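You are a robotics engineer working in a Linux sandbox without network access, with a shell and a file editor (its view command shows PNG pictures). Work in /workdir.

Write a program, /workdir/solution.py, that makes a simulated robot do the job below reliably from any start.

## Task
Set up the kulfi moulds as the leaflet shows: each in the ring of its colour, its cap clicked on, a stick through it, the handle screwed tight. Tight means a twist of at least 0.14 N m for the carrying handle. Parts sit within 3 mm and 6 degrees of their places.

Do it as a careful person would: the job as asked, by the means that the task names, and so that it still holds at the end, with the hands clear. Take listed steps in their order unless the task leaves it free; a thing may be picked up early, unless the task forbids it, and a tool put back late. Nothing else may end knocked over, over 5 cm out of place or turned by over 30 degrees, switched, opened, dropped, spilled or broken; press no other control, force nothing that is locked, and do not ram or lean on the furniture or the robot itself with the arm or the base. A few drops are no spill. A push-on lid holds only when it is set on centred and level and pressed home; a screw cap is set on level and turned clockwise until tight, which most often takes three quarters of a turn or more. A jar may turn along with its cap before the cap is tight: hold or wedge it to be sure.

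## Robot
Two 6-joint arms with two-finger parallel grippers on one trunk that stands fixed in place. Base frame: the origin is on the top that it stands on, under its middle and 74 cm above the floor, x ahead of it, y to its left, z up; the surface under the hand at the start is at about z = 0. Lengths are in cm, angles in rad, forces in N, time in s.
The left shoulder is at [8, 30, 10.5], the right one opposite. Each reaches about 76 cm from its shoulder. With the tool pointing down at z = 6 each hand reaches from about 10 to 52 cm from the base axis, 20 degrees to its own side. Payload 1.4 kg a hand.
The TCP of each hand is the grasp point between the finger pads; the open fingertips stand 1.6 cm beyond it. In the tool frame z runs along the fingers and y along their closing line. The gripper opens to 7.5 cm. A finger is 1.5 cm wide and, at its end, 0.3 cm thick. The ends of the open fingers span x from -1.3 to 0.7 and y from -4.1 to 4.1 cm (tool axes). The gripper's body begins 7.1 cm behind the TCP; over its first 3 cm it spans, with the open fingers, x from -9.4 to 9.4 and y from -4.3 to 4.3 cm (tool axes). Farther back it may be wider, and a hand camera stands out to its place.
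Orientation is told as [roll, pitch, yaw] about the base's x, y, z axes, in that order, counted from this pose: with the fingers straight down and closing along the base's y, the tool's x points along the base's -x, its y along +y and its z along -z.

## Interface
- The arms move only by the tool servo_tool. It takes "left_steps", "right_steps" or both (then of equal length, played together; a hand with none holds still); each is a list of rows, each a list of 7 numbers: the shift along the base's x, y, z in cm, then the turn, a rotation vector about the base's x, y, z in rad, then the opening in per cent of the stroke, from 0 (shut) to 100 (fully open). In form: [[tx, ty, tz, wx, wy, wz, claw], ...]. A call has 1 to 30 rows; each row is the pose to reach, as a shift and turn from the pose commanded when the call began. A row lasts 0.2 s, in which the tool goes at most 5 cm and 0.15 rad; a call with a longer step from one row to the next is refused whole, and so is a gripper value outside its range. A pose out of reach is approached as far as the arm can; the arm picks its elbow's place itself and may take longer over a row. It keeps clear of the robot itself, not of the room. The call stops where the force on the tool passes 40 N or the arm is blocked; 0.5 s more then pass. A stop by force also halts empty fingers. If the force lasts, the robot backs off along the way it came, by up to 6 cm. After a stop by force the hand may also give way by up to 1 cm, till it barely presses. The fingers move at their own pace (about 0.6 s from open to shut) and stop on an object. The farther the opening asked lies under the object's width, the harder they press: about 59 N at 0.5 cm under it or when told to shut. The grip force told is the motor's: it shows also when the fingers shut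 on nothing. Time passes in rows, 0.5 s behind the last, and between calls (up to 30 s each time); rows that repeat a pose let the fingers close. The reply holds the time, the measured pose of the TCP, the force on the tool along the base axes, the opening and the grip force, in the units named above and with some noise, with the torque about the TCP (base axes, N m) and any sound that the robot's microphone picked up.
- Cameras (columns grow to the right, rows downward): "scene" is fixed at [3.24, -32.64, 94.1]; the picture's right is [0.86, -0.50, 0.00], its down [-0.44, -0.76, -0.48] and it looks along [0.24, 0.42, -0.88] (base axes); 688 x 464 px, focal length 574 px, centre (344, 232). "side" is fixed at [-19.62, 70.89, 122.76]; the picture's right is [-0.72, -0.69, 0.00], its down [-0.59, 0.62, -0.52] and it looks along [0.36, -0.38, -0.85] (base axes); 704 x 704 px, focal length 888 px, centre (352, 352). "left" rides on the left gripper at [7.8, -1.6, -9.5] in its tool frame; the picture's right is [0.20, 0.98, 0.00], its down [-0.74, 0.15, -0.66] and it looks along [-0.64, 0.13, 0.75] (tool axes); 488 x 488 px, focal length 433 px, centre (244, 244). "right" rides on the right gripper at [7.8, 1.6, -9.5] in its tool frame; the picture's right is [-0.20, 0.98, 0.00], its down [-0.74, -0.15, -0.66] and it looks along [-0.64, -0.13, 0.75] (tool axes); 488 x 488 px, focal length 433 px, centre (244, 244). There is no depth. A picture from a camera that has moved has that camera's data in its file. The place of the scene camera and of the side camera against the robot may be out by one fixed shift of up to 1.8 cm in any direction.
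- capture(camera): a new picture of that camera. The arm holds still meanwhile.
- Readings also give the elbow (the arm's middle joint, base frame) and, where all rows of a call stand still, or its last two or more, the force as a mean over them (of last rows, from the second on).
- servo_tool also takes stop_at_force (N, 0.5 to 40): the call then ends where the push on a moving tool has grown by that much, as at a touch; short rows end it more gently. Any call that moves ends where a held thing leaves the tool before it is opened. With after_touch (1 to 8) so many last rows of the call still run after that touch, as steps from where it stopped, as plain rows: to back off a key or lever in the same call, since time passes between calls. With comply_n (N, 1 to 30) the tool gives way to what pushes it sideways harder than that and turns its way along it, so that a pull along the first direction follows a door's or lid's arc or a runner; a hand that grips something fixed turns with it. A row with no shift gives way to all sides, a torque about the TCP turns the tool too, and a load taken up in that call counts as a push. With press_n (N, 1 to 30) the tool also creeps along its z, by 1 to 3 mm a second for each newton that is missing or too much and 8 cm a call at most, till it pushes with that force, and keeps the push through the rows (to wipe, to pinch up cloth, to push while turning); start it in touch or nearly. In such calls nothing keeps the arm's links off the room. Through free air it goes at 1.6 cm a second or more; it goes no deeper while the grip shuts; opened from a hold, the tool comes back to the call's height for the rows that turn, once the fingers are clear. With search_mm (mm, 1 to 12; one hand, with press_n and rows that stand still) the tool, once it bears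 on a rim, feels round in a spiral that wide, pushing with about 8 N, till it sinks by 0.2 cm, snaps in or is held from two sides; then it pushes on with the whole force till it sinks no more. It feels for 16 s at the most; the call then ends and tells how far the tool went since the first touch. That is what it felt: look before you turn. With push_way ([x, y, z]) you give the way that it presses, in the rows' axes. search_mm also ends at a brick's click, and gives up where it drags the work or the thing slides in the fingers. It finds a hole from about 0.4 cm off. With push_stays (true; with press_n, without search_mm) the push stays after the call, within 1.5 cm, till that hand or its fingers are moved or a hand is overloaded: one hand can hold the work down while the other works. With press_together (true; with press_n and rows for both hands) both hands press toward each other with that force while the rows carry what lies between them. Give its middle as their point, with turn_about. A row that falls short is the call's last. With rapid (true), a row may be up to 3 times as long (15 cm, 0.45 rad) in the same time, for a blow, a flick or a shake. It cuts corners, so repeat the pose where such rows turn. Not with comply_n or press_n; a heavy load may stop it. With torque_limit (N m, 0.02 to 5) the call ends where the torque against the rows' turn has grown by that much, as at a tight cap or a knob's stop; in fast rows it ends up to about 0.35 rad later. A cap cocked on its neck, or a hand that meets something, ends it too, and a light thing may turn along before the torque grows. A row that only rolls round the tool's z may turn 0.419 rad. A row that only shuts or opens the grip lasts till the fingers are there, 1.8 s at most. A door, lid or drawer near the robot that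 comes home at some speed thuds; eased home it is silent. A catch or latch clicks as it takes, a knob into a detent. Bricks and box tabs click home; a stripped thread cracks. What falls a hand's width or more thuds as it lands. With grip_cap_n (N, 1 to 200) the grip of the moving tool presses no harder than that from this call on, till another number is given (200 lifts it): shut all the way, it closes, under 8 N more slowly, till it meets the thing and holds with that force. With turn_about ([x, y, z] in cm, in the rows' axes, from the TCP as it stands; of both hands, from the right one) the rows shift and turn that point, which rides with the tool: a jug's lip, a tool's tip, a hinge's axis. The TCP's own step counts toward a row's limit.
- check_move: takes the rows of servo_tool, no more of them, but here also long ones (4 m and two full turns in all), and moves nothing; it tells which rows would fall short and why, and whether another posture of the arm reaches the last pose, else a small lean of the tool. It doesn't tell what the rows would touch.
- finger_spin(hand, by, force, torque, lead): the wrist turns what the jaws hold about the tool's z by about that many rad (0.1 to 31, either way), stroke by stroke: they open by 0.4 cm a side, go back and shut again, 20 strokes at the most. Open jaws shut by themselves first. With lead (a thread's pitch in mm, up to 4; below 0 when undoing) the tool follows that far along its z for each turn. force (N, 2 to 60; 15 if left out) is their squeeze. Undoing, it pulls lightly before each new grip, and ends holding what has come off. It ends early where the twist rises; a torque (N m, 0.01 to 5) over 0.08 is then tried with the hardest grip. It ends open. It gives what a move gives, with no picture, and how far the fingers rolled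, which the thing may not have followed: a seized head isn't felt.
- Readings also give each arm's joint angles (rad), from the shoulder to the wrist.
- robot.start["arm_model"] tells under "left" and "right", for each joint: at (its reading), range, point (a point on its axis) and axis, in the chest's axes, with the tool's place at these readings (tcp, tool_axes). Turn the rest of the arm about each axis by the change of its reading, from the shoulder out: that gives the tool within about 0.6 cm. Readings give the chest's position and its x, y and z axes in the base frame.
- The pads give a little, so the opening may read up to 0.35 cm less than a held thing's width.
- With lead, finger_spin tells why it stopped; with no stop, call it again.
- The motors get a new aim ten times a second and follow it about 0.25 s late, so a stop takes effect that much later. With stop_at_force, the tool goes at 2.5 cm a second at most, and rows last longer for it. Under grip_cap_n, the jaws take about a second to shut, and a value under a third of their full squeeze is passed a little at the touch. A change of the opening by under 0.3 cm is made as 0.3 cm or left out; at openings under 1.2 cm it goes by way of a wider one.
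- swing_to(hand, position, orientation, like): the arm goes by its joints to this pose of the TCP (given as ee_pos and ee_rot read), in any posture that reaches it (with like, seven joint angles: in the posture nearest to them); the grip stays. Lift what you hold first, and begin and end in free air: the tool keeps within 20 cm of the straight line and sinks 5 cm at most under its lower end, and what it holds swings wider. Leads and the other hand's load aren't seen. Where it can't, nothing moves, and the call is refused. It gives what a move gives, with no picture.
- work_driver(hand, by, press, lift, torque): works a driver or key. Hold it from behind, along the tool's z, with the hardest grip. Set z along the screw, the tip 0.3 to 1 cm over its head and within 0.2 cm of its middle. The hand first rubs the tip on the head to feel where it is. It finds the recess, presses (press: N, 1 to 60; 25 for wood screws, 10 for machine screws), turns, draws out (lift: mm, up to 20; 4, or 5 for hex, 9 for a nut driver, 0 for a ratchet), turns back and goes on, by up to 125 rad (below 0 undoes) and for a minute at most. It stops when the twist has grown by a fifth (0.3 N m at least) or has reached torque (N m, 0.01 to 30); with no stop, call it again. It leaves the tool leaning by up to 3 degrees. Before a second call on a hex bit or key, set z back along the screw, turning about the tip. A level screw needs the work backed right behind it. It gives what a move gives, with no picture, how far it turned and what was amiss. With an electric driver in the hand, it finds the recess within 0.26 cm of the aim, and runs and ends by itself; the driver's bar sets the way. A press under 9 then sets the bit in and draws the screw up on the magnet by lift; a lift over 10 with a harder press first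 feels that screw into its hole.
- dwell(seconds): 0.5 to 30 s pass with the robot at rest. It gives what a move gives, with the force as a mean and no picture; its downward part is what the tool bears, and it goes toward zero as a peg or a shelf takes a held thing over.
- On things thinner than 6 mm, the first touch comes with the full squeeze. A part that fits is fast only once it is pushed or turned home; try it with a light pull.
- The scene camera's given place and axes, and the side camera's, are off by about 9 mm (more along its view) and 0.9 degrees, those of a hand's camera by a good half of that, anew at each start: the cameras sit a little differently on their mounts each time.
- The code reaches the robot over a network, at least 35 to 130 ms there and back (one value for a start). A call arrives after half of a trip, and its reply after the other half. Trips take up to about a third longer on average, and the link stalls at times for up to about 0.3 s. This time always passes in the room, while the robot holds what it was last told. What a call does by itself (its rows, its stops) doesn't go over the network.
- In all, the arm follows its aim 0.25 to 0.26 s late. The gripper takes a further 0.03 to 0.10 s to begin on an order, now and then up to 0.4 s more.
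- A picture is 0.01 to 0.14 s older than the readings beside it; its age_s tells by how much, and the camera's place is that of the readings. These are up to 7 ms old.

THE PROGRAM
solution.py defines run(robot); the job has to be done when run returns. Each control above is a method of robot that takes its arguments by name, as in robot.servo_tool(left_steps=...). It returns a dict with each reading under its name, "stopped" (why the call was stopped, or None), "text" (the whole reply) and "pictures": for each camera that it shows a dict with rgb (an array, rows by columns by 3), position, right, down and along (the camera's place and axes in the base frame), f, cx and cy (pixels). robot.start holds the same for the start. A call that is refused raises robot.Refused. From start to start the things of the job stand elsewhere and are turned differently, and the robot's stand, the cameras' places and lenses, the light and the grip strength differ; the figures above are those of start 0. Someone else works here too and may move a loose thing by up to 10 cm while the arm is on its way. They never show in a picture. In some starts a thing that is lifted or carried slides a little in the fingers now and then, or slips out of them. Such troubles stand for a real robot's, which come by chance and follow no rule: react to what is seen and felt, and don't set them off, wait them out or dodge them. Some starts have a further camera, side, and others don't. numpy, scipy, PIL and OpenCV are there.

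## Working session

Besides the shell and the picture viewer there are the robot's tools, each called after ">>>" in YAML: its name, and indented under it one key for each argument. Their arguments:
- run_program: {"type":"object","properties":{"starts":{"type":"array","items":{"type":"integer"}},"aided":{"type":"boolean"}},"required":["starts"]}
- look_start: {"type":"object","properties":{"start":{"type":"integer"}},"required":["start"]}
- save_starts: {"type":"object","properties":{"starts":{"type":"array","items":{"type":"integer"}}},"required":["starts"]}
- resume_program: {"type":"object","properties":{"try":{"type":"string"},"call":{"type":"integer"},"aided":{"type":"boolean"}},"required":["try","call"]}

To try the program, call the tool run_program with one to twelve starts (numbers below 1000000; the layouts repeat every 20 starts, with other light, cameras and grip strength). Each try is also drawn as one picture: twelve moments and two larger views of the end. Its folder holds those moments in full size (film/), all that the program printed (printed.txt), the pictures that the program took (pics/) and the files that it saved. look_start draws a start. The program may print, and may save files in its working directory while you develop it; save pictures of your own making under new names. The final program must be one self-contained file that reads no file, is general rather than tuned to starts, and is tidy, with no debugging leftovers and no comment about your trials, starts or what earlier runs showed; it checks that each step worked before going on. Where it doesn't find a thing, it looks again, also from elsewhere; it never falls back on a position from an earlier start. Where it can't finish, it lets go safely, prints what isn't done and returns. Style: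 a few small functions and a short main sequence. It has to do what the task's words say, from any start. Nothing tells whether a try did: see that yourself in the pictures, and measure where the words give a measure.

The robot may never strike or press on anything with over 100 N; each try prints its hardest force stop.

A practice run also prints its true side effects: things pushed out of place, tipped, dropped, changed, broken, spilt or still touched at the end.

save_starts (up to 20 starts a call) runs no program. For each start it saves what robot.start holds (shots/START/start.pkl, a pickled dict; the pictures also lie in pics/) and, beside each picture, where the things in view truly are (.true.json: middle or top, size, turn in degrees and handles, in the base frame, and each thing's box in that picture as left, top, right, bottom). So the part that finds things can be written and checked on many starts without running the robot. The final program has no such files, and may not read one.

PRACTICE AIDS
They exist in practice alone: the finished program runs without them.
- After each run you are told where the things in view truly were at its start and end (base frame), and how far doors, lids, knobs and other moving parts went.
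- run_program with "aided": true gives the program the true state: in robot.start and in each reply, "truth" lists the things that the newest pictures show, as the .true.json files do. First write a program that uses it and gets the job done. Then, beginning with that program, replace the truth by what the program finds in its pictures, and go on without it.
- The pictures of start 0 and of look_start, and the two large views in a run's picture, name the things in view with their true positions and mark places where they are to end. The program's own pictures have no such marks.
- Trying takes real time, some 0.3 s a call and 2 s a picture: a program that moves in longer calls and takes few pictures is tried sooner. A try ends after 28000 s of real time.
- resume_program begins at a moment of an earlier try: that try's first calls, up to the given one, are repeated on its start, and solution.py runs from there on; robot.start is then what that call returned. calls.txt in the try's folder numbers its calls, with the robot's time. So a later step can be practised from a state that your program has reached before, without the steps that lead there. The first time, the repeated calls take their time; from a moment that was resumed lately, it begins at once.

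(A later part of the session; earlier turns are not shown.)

>>> run_program:
  starts: [22,26,27,24,33,40,45,49,55]
  aided: true

```text
start 22: the program ran to its end; ended at 1808 s after 1128 calls; force stops 0; side effects: none; picture: runs/029_start22/film.png
truly, at the start (base frame, cm): kulfi stand middle [33.0, 11.0, 3.3], turned -90.0 degrees; yellow kulfi mould middle [28.8, 30.5, 5.3], turned 90.0 degrees; bamboo stick middle [42.1, -8.7, 7.7], turned 92.0 degrees; green kulfi mould middle [32.7, 50.9, 1.7], turned 0.0 degrees; bamboo stick middle [42.3, -13.7, 7.7], turned 92.0 degrees; pink kulfi mould middle [44.3, 44.3, 5.3], turned 40.0 degrees; bamboo stick middle [42.4, -18.7, 7.7], turned 92.0 degrees; blue kulfi mould middle [21.3, 27.0, 5.3], turned -16.0 degrees; bamboo stick middle [46.1, -8.6, 7.7], turned 92.0 degrees; orange kulfi mould middle [37.5, 37.4, 5.3], turned 4.0 degrees; bamboo stick middle [46.3, -13.6, 7.7], turned 92.0 degrees; white kulfi mould middle [20.6, 34.9, 5.3], turned 158.0 degrees; bamboo stick middle [46.4, -18.6, 7.7], turned 92.0 degrees; yellow mould cap middle [11.6, -15.9, 1.0], turned 173.0 degrees; green mould cap middle [39.3, -25.5, 1.7], turned 97.0 degrees; pink mould cap middle [23.3, -17.0, 1.9], turned 161.0 degrees
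truly, at the end (base frame, cm): kulfi stand middle [33.0, 11.0, 3.3], turned -90.0 degrees; bamboo stick middle [26.7, -4.5, 1.2], turned 164.0 degrees; bamboo stick middle [18.8, 6.6, 0.3], turned -150.0 degrees; pink kulfi mould middle [39.1, 14.5, 5.1], turned 38.0 degrees; bamboo stick middle [39.0, 14.5, 7.9], turned 81.0 degrees; blue kulfi mould middle [33.0, 18.0, 5.1], turned -12.0 degrees; bamboo stick middle [52.4, -15.7, 0.3], turned -179.0 degrees; orange kulfi mould middle [27.0, 14.5, 5.1], turned 4.0 degrees; bamboo stick middle [38.7, 8.4, 7.8], turned 105.0 degrees; white kulfi mould middle [27.0, 7.5, 5.2], turned 59.0 degrees; bamboo stick middle [33.0, 18.1, 7.9], turned 88.0 degrees; yellow mould cap middle [33.3, 5.7, 9.4], turned 139.0 degrees; green mould cap middle [38.5, 9.1, 9.4], turned -108.0 degrees; pink mould cap middle [39.1, 14.5, 9.7], turned -93.0 degrees; blue mould cap middle [33.0, 18.0, 9.7], turned -96.0 degrees; orange mould cap middle [27.0, 14.5, 9.7], turned 14.0 degrees
Mishap: a straight move leaves the arm's reach
Mishap: the pink stick isn't where it was
Mishap: the place for the green stick can't be made out
Mishap: no clear way for the arm
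Mishap: the orange stick can't be taken as planned
Mishap: the orange stick isn't where it was
^^^^
RuntimeError: dev budget

start 26: the program ran to its end; ended at 2300 s after 1506 calls; force stops 0; side effects: none; picture: runs/029_start26/film.png
truly, at the start (base frame, cm): kulfi stand middle [33.0, 11.0, 3.3], turned -90.0 degrees; yellow kulfi mould middle [39.8, 51.0, 1.7], turned 178.0 degrees; bamboo stick middle [40.7, -8.5, 7.7], turned 90.0 degrees; green kulfi mould middle [22.2, 37.6, 5.3], turned 174.0 degrees; bamboo stick middle [40.7, -13.5, 7.7], turned 90.0 degrees; pink kulfi mould middle [33.8, 33.4, 5.3], turned -127.0 degrees; bamboo stick middle [40.7, -18.5, 7.7], turned 90.0 degrees; blue kulfi mould middle [26.5, 28.4, 5.3], turned 157.0 degrees; bamboo stick middle [44.7, -8.5, 7.7], turned 90.0 degrees; orange kulfi mould middle [51.1, 38.6, 1.8], turned 114.0 degrees; bamboo stick middle [44.7, -13.5, 7.7], turned 90.0 degrees; white kulfi mould middle [25.9, 52.2, 1.8], turned 21.0 degrees; bamboo stick middle [44.7, -18.5, 7.7], turned 90.0 degrees; yellow mould cap middle [16.8, -24.0, 1.5], turned 137.0 degrees; green mould cap middle [47.3, -24.7, 1.4], turned -132.0 degrees; pink mould cap middle [9.6, -13.6, 1.0], turned -163.0 degrees
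truly, at the end (base frame, cm): kulfi stand middle [33.0, 11.0, 3.3], turned -90.0 degrees; yellow kulfi mould middle [33.0, 4.0, 5.1], turned 47.0 degrees; bamboo stick middle [39.1, 14.4, 7.9], turned 79.0 degrees; green kulfi mould middle [39.1, 7.5, 5.1], turned 61.0 degrees; bamboo stick middle [33.2, 17.9, 7.9], turned 91.0 degrees; pink kulfi mould middle [39.0, 14.5, 5.1], turned -128.0 degrees; blue kulfi mould middle [33.1, 18.0, 5.1], turned 155.0 degrees; bamboo stick middle [27.0, 7.6, 7.9], turned 91.0 degrees; orange kulfi mould middle [27.0, 14.6, 5.1], turned 164.0 degrees; bamboo stick middle [33.0, 4.1, 7.9], turned 90.0 degrees; white kulfi mould middle [26.9, 7.6, 5.1], turned -160.0 degrees; bamboo stick middle [27.1, 14.6, 7.9], turned 103.0 degrees; yellow mould cap middle [33.0, 4.0, 9.7], turned 35.0 degrees; green mould cap middle [39.1, 7.5, 9.7], turned 51.0 degrees; pink mould cap middle [39.0, 14.5, 9.7], turned -71.0 degrees; blue mould cap middle [33.1, 18.0, 9.7], turned 110.0 degrees
Mishap: the yellow cap doesn't go in
^^^^
RuntimeError: dev budget

start 27: the program ran to its end; ended at 1486 s after 853 calls; force stops 0; side effects: none; picture: runs/029_start27/film.png
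truly, at the start (base frame, cm): kulfi stand middle [30.3, 15.7, 3.3], turned 8.0 degrees; yellow kulfi mould middle [15.9, 33.7, 5.3], turned -98.0 degrees; bamboo stick middle [35.7, -3.5, 7.7], turned 90.0 degrees; green kulfi mould middle [15.2, 56.8, 1.8], turned 15.0 degrees; bamboo stick middle [35.7, -8.5, 7.7], turned 90.0 degrees; pink kulfi mould middle [22.5, 35.3, 5.3], turned -63.0 degrees; bamboo stick middle [35.7, -13.5, 7.7], turned 90.0 degrees; blue kulfi mould middle [43.3, 44.2, 4.4], turned 137.0 degrees; bamboo stick middle [39.7, -3.5, 7.7], turned 90.0 degrees; orange kulfi mould middle [37.4, 55.8, 1.7], turned -171.0 degrees; bamboo stick middle [39.7, -8.5, 7.7], turned 90.0 degrees; white kulfi mould middle [23.7, 49.7, 5.3], turned -73.0 degrees; bamboo stick middle [39.7, -13.5, 7.7], turned 90.0 degrees; yellow mould cap middle [13.7, -19.1, 1.6], turned 165.0 degrees; green mould cap middle [26.8, -20.0, 1.7], turned -72.0 degrees; pink mould cap middle [11.1, -7.9, 1.5], turned 84.0 degrees
truly, at the end (base frame, cm): kulfi stand middle [30.3, 15.7, 3.3], turned 8.0 degrees; bamboo stick middle [33.0, 22.0, 7.9], turned 91.0 degrees; green kulfi mould middle [32.9, 22.1, 5.1], turned -133.0 degrees; bamboo stick middle [25.9, 21.2, 7.9], turned 95.0 degrees; pink kulfi mould middle [25.9, 21.2, 5.1], turned -64.0 degrees; bamboo stick middle [22.4, -0.3, 1.2], turned 147.0 degrees; blue kulfi mould middle [23.4, 14.6, 5.1], turned 138.0 degrees; bamboo stick middle [37.3, 16.6, 7.9], turned 171.0 degrees; orange kulfi mould middle [27.7, 9.1, 5.1], turned 104.0 degrees; bamboo stick middle [34.6, 10.2, 7.9], turned 90.0 degrees; white kulfi mould middle [34.5, 10.2, 5.1], turned -160.0 degrees; bamboo stick middle [27.7, 2.3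, 3.7], turned 149.0 degrees; yellow mould cap middle [37.2, 16.6, 9.7], turned 164.0 degrees; green mould cap middle [32.9, 22.1, 9.7], turned -22.0 degrees; pink mould cap middle [25.9, 21.2, 9.7], turned 105.0 degrees; blue mould cap middle [23.4, 14.6, 9.7], turned -91.0 degrees
Mishap: the white cap isn't where it was
Mishap: the left hand can't get a view of the blue stick
Mishap: the left hand can't get a view of the blue stick
Mishap: the blue stick isn't where it was
Mishap: the blue stick isn't where it was
^^^^
RuntimeError: dev budget

start 24: the program ran to its end; ended at 923 s after 511 calls; force stops 0; side effects: none; picture: runs/029_start24/film.png
truly, at the start (base frame, cm): kulfi stand middle [38.5, 20.0, 3.3], turned -88.0 degrees; yellow kulfi mould middle [29.9, 37.3, 5.3], turned 39.0 degrees; bamboo stick middle [40.7, 1.5, 7.7], turned 90.0 degrees; green kulfi mould middle [36.2, 62.2, 1.8], turned -21.0 degrees; bamboo stick middle [40.7, -3.5, 7.7], turned 90.0 degrees; pink kulfi mould middle [34.6, 48.2, 5.3], turned -50.0 degrees; bamboo stick middle [40.7, -8.5, 7.7], turned 90.0 degrees; blue kulfi mould middle [20.9, 37.3, 5.3], turned 158.0 degrees; bamboo stick middle [44.7, 1.5, 7.7], turned 90.0 degrees; orange kulfi mould middle [43.5, 51.5, 5.3], turned 72.0 degrees; bamboo stick middle [44.7, -3.5, 7.7], turned 90.0 degrees; white kulfi mould middle [20.1, 52.7, 5.3], turned -123.0 degrees; bamboo stick middle [44.7, -8.5, 7.7], turned 90.0 degrees; yellow mould cap middle [21.4, -13.0, 1.9], turned 78.0 degrees; green mould cap middle [30.7, -11.1, 1.9], turned 90.0 degrees; pink mould cap middle [20.3, -4.0, 1.9], turned 173.0 degrees
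truly, at the end (base frame, cm): kulfi stand middle [38.5, 20.0, 3.3], turned -88.0 degrees; yellow kulfi mould middle [38.8, 12.9, 5.1], turned 39.0 degrees; bamboo stick middle [40.7, 1.5, 7.7], turned 90.0 degrees; green kulfi mould middle [44.8, 16.7, 5.1], turned -25.0 degrees; bamboo stick middle [40.7, -3.5, 7.7], turned 90.0 degrees; pink kulfi mould middle [44.4, 23.6, 5.1], turned -49.0 degrees; bamboo stick middle [40.7, -8.5, 7.7], turned 90.0 degrees; blue kulfi mould middle [38.2, 27.0, 5.1], turned 98.0 degrees; bamboo stick middle [44.7, 1.5, 7.7], turned 90.0 degrees; orange kulfi mould middle [32.3, 23.3, 5.1], turned 75.0 degrees; bamboo stick middle [44.7, -3.5, 7.7], turned 90.0 degrees; bamboo stick middle [44.7, -8.5, 7.7], turned 90.0 degrees; yellow mould cap middle [21.4, -13.0, 1.9], turned 78.0 degrees; green mould cap middle [44.8, 16.7, 9.7], turned 91.0 degrees; pink mould cap middle [44.4, 23.6, 9.7], turned 172.0 degrees; blue mould cap middle [38.2, 27.0, 9.7], turned 24.0 degrees
Mishap: the left arm was stopped: stopped in row 7 (left hand): the held thing left the tool; the commanded pose is now the measured one
Mishap: no way to take the yellow cap home
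Mishap: no way to take the yellow cap home
Mishap: no way to take the yellow cap home
Mishap: no way to take the yellow cap home
Mishap: no way to take the yellow cap home
Mishap: no way to take the yellow cap home
Mishap: no way to take the yellow cap home
Stopped: not every cap could be put in its place
^^^^
RuntimeError: dev budget

start 33: the program ran to its end; ended at 1701 s after 997 calls; force stops 1, the hardest at 40 N; side effects: none; picture: runs/029_start33/film.png
truly, at the start (base frame, cm): kulfi stand middle [28.0, 21.0, 3.3], turned -90.0 degrees; yellow kulfi mould middle [39.4, 52.3, 5.3], turned -92.0 degrees; bamboo stick middle [35.7, 1.5, 7.7], turned 90.0 degrees; green kulfi mould middle [26.0, 57.8, 4.4], turned 24.0 degrees; bamboo stick middle [35.7, -3.5, 7.7], turned 90.0 degrees; pink kulfi mould middle [31.1, 48.9, 5.3], turned 146.0 degrees; bamboo stick middle [35.7, -8.5, 7.7], turned 90.0 degrees; blue kulfi mould middle [37.4, 38.4, 5.3], turned -65.0 degrees; bamboo stick middle [39.7, 1.5, 7.7], turned 90.0 degrees; orange kulfi mould middle [23.0, 37.2, 5.3], turned -18.0 degrees; bamboo stick middle [39.7, -3.5, 7.7], turned 90.0 degrees; white kulfi mould middle [18.2, 51.1, 5.3], turned -4.0 degrees; bamboo stick middle [39.7, -8.5, 7.7], turned 90.0 degrees; yellow mould cap middle [13.0, -14.6, 1.5], turned -117.0 degrees; green mould cap middle [30.7, -14.2, 1.9], turned 112.0 degrees; pink mould cap middle [9.8, -1.3, 1.0], turned -94.0 degrees
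truly, at the end (base frame, cm): kulfi stand middle [28.0, 21.0, 3.3], turned -90.0 degrees; yellow kulfi mould middle [28.0, 14.0, 5.1], turned -171.0 degrees; bamboo stick middle [34.1, 17.4, 7.9], turned 91.0 degrees; green kulfi mould middle [34.0, 17.5, 5.1], turned 9.0 degrees; bamboo stick middle [28.1, 27.9, 7.8], turned 86.0 degrees; pink kulfi mould middle [34.1, 24.5, 5.1], turned 142.0 degrees; bamboo stick middle [22.0, 17.6, 7.9], turned 91.0 degrees; blue kulfi mould middle [28.1, 28.0, 5.1], turned -68.0 degrees; bamboo stick middle [34.2, 24.4, 7.8], turned 164.0 degrees; orange kulfi mould middle [22.0, 24.6, 5.1], turned -19.0 degrees; bamboo stick middle [22.0, 24.6, 7.9], turned 157.0 degrees; white kulfi mould middle [22.0, 17.6, 5.1], turned -83.0 degrees; bamboo stick middle [28.1, 14.0, 7.9], turned 89.0 degrees; yellow mould cap middle [28.0, 14.0, 9.7], turned -113.0 degrees; green mould cap middle [34.0, 17.5, 9.7], turned -1.0 degrees; pink mould cap middle [34.1, 24.5, 9.7], turned 155.0 degrees
Mishap: the left hand hasn't got the white cap
Mishap: the yellow cap can't be put there as it is held
Mishap: the yellow stick can't be taken as planned
Mishap: the right arm was stopped: stopped in row 27 (right hand): the force on the tool passed its limit at 40 N (the readings are from after the stop); the commanded pose is now the measured one
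Mishap: the yellow stick isn't where it was
The kulfi set is put together.
202 pics 997 calls

start 40: the program ran to its end; ended at 1745 s after 937 calls; force stops 0; side effects: none; picture: runs/029_start40/film.png
truly, at the start (base frame, cm): kulfi stand middle [33.0, 21.0, 3.3], turned -90.0 degrees; yellow kulfi mould middle [29.4, 38.2, 5.3], turned -112.0 degrees; bamboo stick middle [40.7, 1.5, 7.7], turned 90.0 degrees; green kulfi mould middle [13.4, 55.9, 1.7], turned -94.0 degrees; bamboo stick middle [40.7, -3.5, 7.7], turned 90.0 degrees; pink kulfi mould middle [42.9, 55.9, 5.3], turned -45.0 degrees; bamboo stick middle [40.7, -8.5, 7.7], turned 90.0 degrees; blue kulfi mould middle [21.4, 40.7, 5.3], turned 90.0 degrees; bamboo stick middle [44.7, 1.5, 7.7], turned 90.0 degrees; orange kulfi mould middle [37.6, 48.6, 5.3], turned 76.0 degrees; bamboo stick middle [44.7, -3.5, 7.7], turned 90.0 degrees; white kulfi mould middle [21.0, 47.2, 5.3], turned -135.0 degrees; bamboo stick middle [44.7, -8.5, 7.7], turned 90.0 degrees; yellow mould cap middle [7.6, -13.7, 1.0], turned 6.0 degrees; green mould cap middle [47.5, -15.4, 1.4], turned -58.0 degrees; pink mould cap middle [21.7, -3.5, 1.9], turned 90.0 degrees
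truly, at the end (base frame, cm): kulfi stand middle [33.0, 21.0, 3.3], turned -90.0 degrees; yellow kulfi mould middle [33.0, 14.0, 5.1], turned -113.0 degrees; bamboo stick middle [39.1, 17.4, 7.9], turned 91.0 degrees; green kulfi mould middle [39.1, 17.4, 5.1], turned 104.0 degrees; bamboo stick middle [33.0, 27.8, 7.9], turned 92.0 degrees; pink kulfi mould middle [39.0, 24.4, 5.1], turned -46.0 degrees; bamboo stick middle [26.8, 17.6, 7.9], turned 90.0 degrees; blue kulfi mould middle [33.0, 27.9, 5.1], turned 42.0 degrees; bamboo stick middle [39.0, 24.4, 7.9], turned 170.0 degrees; orange kulfi mould middle [26.9, 24.5, 5.1], turned 77.0 degrees; bamboo stick middle [26.9, 24.4, 7.9], turned 155.0 degrees; white kulfi mould middle [26.9, 17.6, 5.1], turned 95.0 degrees; bamboo stick middle [33.0, 14.0, 7.9], turned 91.0 degrees; yellow mould cap middle [33.0, 14.0, 9.7], turned -124.0 degrees; green mould cap middle [39.1, 17.4, 9.7], turned 12.0 degrees; pink mould cap middle [39.0, 24.4, 9.7], turned 89.0 degrees
Mishap: the orange cap isn't where it was
Mishap: the left arm was stopped: out of reach
Mishap: the right hand hasn't got the green cap
The kulfi set is put together.
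205 pics 937 calls

start 45: the program ran to its end; ended at 934 s after 521 calls; force stops 0; side effects: none; picture: runs/029_start45/film.png
truly, at the start (base frame, cm): kulfi stand middle [33.0, 11.0, 3.3], turned -90.0 degrees; yellow kulfi mould middle [28.1, 34.0, 5.3], turned -108.0 degrees; green kulfi mould middle [23.3, 48.2, 4.4], turned 111.0 degrees; bamboo stick middle [40.7, -13.5, 7.7], turned 90.0 degrees; pink kulfi mould middle [36.4, 33.1, 5.3], turned -108.0 degrees; bamboo stick middle [40.7, -18.5, 7.7], turned 90.0 degrees; blue kulfi mould middle [17.1, 23.2, 4.4], turned -12.0 degrees; orange kulfi mould middle [51.1, 37.3, 1.7], turned -99.0 degrees; bamboo stick middle [44.7, -13.5, 7.7], turned 90.0 degrees; white kulfi mould middle [33.0, 50.9, 1.7], turned 0.0 degrees; bamboo stick middle [44.7, -18.5, 7.7], turned 90.0 degrees; green mould cap middle [31.4, -24.9, 1.8], turned -14.0 degrees; pink mould cap middle [11.2, -14.0, 1.0], turned 10.0 degrees; blue mould cap middle [35.2, -13.0, 1.9], turned -7.0 degrees; orange mould cap middle [17.4, -3.9, 1.6], turned 38.0 degrees; white mould cap middle [39.5, -3.9, 1.9], turned -94.0 degrees
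truly, at the end (base frame, cm): kulfi stand middle [33.0, 11.0, 3.3], turned -90.0 degrees; yellow kulfi mould middle [33.0, 4.0, 5.1], turned -105.0 degrees; bamboo stick middle [40.7, -8.5, 7.7], turned 90.0 degrees; green kulfi mould middle [39.0, 7.5, 5.1], turned 32.0 degrees; bamboo stick middle [40.7, -13.5, 7.7], turned 90.0 degrees; pink kulfi mould middle [39.0, 14.5, 5.1], turned -169.0 degrees; bamboo stick middle [40.7, -18.5, 7.7], turned 90.0 degrees; blue kulfi mould middle [32.9, 18.0, 5.1], turned -13.0 degrees; bamboo stick middle [44.7, -8.5, 7.7], turned 90.0 degrees; orange kulfi mould middle [26.9, 14.4, 5.1], turned -147.0 degrees; bamboo stick middle [44.7, -13.5, 7.7], turned 90.0 degrees; white kulfi mould middle [27.0, 7.6, 5.1], turned -163.0 degrees; bamboo stick middle [44.7, -18.5, 7.7], turned 90.0 degrees; yellow mould cap middle [33.0, 4.0, 9.7], turned 52.0 degrees; green mould cap middle [39.0, 7.5, 9.7], turned -105.0 degrees; pink mould cap middle [39.0, 14.5, 9.7], turned 90.0 degrees
Mishap: no way to take the white cap home
Mishap: no way to take the white cap home
Mishap: no way to take the white cap home
Mishap: no way to take the white cap home
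Mishap: no way to take the white cap home
Mishap: no way to take the white cap home
Mishap: no way to take the white cap home
Mishap: no way to take the white cap home
Stopped: not every cap could be put in its place
Not done: white cap, stick, stick, stick, stick, stick, stick, handle
95 pics 521 calls

start 49: the program ran to its end; ended at 1372 s after 812 calls; force stops 0; side effects: none; picture: runs/029_start49/film.png
truly, at the start (base frame, cm): kulfi stand middle [28.0, 21.0, 3.3], turned -90.0 degrees; yellow kulfi mould middle [23.9, 32.4, 4.8], turned -4.0 degrees; bamboo stick middle [34.9, 1.1, 7.7], turned 93.0 degrees; green kulfi mould middle [12.8, 51.0, 5.3], turned -35.0 degrees; bamboo stick middle [35.1, -3.9, 7.7], turned 93.0 degrees; pink kulfi mould middle [34.0, 34.8, 5.3], turned 87.0 degrees; bamboo stick middle [35.3, -8.9, 7.7], turned 93.0 degrees; blue kulfi mould middle [22.7, 41.2, 5.3], turned 40.0 degrees; bamboo stick middle [38.9, 1.3, 7.7], turned 93.0 degrees; orange kulfi mould middle [31.5, 45.5, 5.3], turned 91.0 degrees; bamboo stick middle [39.1, -3.7, 7.7], turned 93.0 degrees; white kulfi mould middle [21.3, 54.7, 5.3], turned 177.0 degrees; bamboo stick middle [39.3, -8.7, 7.7], turned 93.0 degrees; yellow mould cap middle [13.1, -12.7, 1.9], turned 105.0 degrees; green mould cap middle [26.2, -14.8, 1.9], turned -176.0 degrees; pink mould cap middle [10.1, -4.6, 1.4], turned 18.0 degrees
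truly, at the end (base frame, cm): kulfi stand middle [28.2, 21.2, 3.3], turned -92.0 degrees; yellow kulfi mould middle [28.0, 14.1, 5.1], turned 45.0 degrees; bamboo stick middle [34.1, 17.4, 7.8], turned 91.0 degrees; green kulfi mould middle [34.1, 17.5, 5.1], turned -164.0 degrees; bamboo stick middle [28.5, 28.1, 7.8], turned 91.0 degrees; pink kulfi mould middle [34.3, 24.5, 5.1], turned 86.0 degrees; bamboo stick middle [22.1, 18.0, 7.9], turned 89.0 degrees; blue kulfi mould middle [28.4, 28.2, 5.1], turned -21.0 degrees; bamboo stick middle [34.3, 24.3, 7.8], turned 174.0 degrees; orange kulfi mould middle [22.2, 24.8, 5.1], turned 86.0 degrees; bamboo stick middle [22.3, 24.8, 7.9], turned 162.0 degrees; white kulfi mould middle [22.0, 18.0, 5.1], turned 94.0 degrees; bamboo stick middle [28.1, 14.1, 7.9], turned 88.0 degrees; yellow mould cap middle [28.0, 14.1, 9.7], turned 161.0 degrees; green mould cap middle [34.1, 17.5, 9.7], turned -89.0 degrees; pink mould cap middle [34.3, 24.5, 9.7], turned -51.0 degrees
The kulfi set is put together.
160 pics 812 calls

start 55: the program ran to its end; ended at 816 s after 466 calls; force stops 0; side effects: none; picture: runs/029_start55/film.png
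truly, at the start (base frame, cm): kulfi stand middle [28.0, 16.0, 3.3], turned -90.0 degrees; yellow kulfi mould middle [30.4, 41.5, 5.3], turned -178.0 degrees; bamboo stick middle [35.7, -3.5, 7.7], turned 90.0 degrees; green kulfi mould middle [15.2, 43.0, 5.3], turned 37.0 degrees; bamboo stick middle [35.7, -8.5, 7.7], turned 90.0 degrees; pink kulfi mould middle [38.0, 38.0, 5.3], turned 155.0 degrees; bamboo stick middle [35.7, -13.5, 7.7], turned 90.0 degrees; blue kulfi mould middle [27.2, 30.8, 5.3], turned -24.0 degrees; bamboo stick middle [39.7, -3.5, 7.7], turned 90.0 degrees; orange kulfi mould middle [37.5, 51.3, 5.3], turned -22.0 degrees; bamboo stick middle [39.7, -8.5, 7.7], turned 90.0 degrees; white kulfi mould middle [18.0, 53.9, 4.4], turned 16.0 degrees; bamboo stick middle [39.7, -13.5, 7.7], turned 90.0 degrees; yellow mould cap middle [12.4, -16.7, 1.8], turned 57.0 degrees; green mould cap middle [35.5, -18.6, 1.9], turned -5.0 degrees; pink mould cap middle [13.5, -8.1, 1.9], turned 17.0 degrees
truly, at the end (base frame, cm): kulfi stand middle [28.0, 16.0, 3.3], turned -90.0 degrees; yellow kulfi mould middle [28.0, 8.9, 5.1], turned 103.0 degrees; bamboo stick middle [35.7, -3.5, 7.7], turned 90.0 degrees; green kulfi mould middle [34.0, 12.6, 5.1], turned -106.0 degrees; bamboo stick middle [35.7, -8.5, 7.7], turned 90.0 degrees; pink kulfi mould middle [34.1, 19.5, 5.1], turned 163.0 degrees; bamboo stick middle [35.7, -13.5, 7.7], turned 90.0 degrees; blue kulfi mould middle [28.0, 23.1, 5.1], turned -23.0 degrees; bamboo stick middle [39.7, -3.5, 7.7], turned 90.0 degrees; orange kulfi mould middle [22.0, 19.5, 5.1], turned -52.0 degrees; bamboo stick middle [39.7, -8.5, 7.7], turned 90.0 degrees; white kulfi mould middle [21.8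, 12.5, 5.1], turned -85.0 degrees; bamboo stick middle [39.7, -13.5, 7.7], turned 90.0 degrees; yellow mould cap middle [28.0, 8.9, 9.7], turned 39.0 degrees; green mould cap middle [34.0, 12.6, 9.7], turned -46.0 degrees; pink mould cap middle [34.1, 19.5, 9.7], turned 20.0 degrees
Mishap: no way to take the orange cap home
Mishap: no way to take the orange cap home
Mishap: no way to take the orange cap home
Mishap: no way to take the orange cap home
Mishap: no way to take the orange cap home
Mishap: no way to take the orange cap home
Mishap: no way to take the orange cap home
Mishap: no way to take the orange cap home
Stopped: not every cap could be put in its place
Not done: orange cap, stick, stick, stick, stick, stick, stick, handle
90 pics 466 calls
```

```bash
cd /workdir; ls; wc -l src/*.py dev/*.py; cat mk.sh; ls runs 2>/dev/null | tail -20
```

```text
dev
mk.sh
pics
runs
shots
solution.py
src
start0
v
   153 src/10_geometry.py
   155 src/20_arm.py
   115 src/30_room.py
   245 src/40_vision.py
    79 src/45_eyes.py
   126 src/50_things.py
   260 src/60_scene.py
   125 src/70_plan.py
   240 src/80_look.py
   449 src/85_job.py
    80 dev/base0.py
    41 dev/base1.py
     4 dev/c10.py
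    41 dev/c2.py
    34 dev/c3.py
    30 dev/c4.py
     8 dev/c5.py
    10 dev/c6.py
     8 dev/c7.py
    29 dev/c8.py
    31 dev/c9.py
    31 dev/c9b.py
    51 dev/cal1.py
    12 dev/calls.py
    34 dev/col1.py
     7 dev/col2.py
     9 dev/col3.py
    24 dev/cover.py
     9 dev/cover2.py
    19 dev/d1.py
    26 dev/d2.py
    36 dev/dyn.py
    32 dev/e1.py
    27 dev/e2.py
    21 dev/e3.py
    29 dev/e4.py
    19 dev/e5.py
    14 dev/e6.py
    11 dev/e7.py
    39 dev/e8.py
     8 dev/ed.py
    14 dev/f3.py
    17 dev/f4.py
     8 dev/f5.py
    31 dev/f6.py
    21 dev/fake.py
    20 dev/fing.py
    58 dev/fing2.py
     8 dev/g1.py
     8 dev/g2.py
    15 dev/g3.py
    21 dev/g4.py
    12 dev/h1.py
    13 dev/h2.py
    24 dev/h3.py
    28 dev/h4.py
    12 dev/h5.py
     6 dev/h6.py
    33 dev/k1.py
    26 dev/kin0.py
    12 dev/l2.py
    11 dev/lag.py
    74 dev/lib.py
     7 dev/lm.py
    14 dev/mont.py
    17 dev/off.py
    30 dev/p1.py
    14 dev/r1.py
    16 dev/s1.py
    15 dev/slack.py
    21 dev/slack2.py
    19 dev/slack3.py
    14 dev/stiff.py
    24 dev/t1.py
    19 dev/t2.py
    20 dev/t3.py
    14 dev/t_handle.py
    19 dev/t_mem.py
     9 dev/t_plan.py
     9 dev/t_put.py
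    14 dev/t_route.py
    21 dev/t_seat.py
    11 dev/t_stand.py
    20 dev/t_stand2.py
     8 dev/t_x.py
    15 dev/top.py
    36 dev/vis0.py
    63 dev/vis1.py
    21 dev/vm.py
    15 dev/w1.py
    78 dev/w2.py
    12 dev/w3.py
    14 dev/w4.py
    35 dev/xp.py
    56 dev/xq.py
    11 dev/zoom.py
  3904 total
#!/bin/bash
cd /workdir; cat src/[1-8]*.py dev/xq.py "$@" > solution.py
028_start22
028_start23
028_start24
028_start25
028_start26
028_start27
028_start29
028_start31
028_start32
028_start33
028_start34
029_start22
029_start24
029_start26
029_start27
029_start33
029_start40
029_start45
029_start49
029_start55
```

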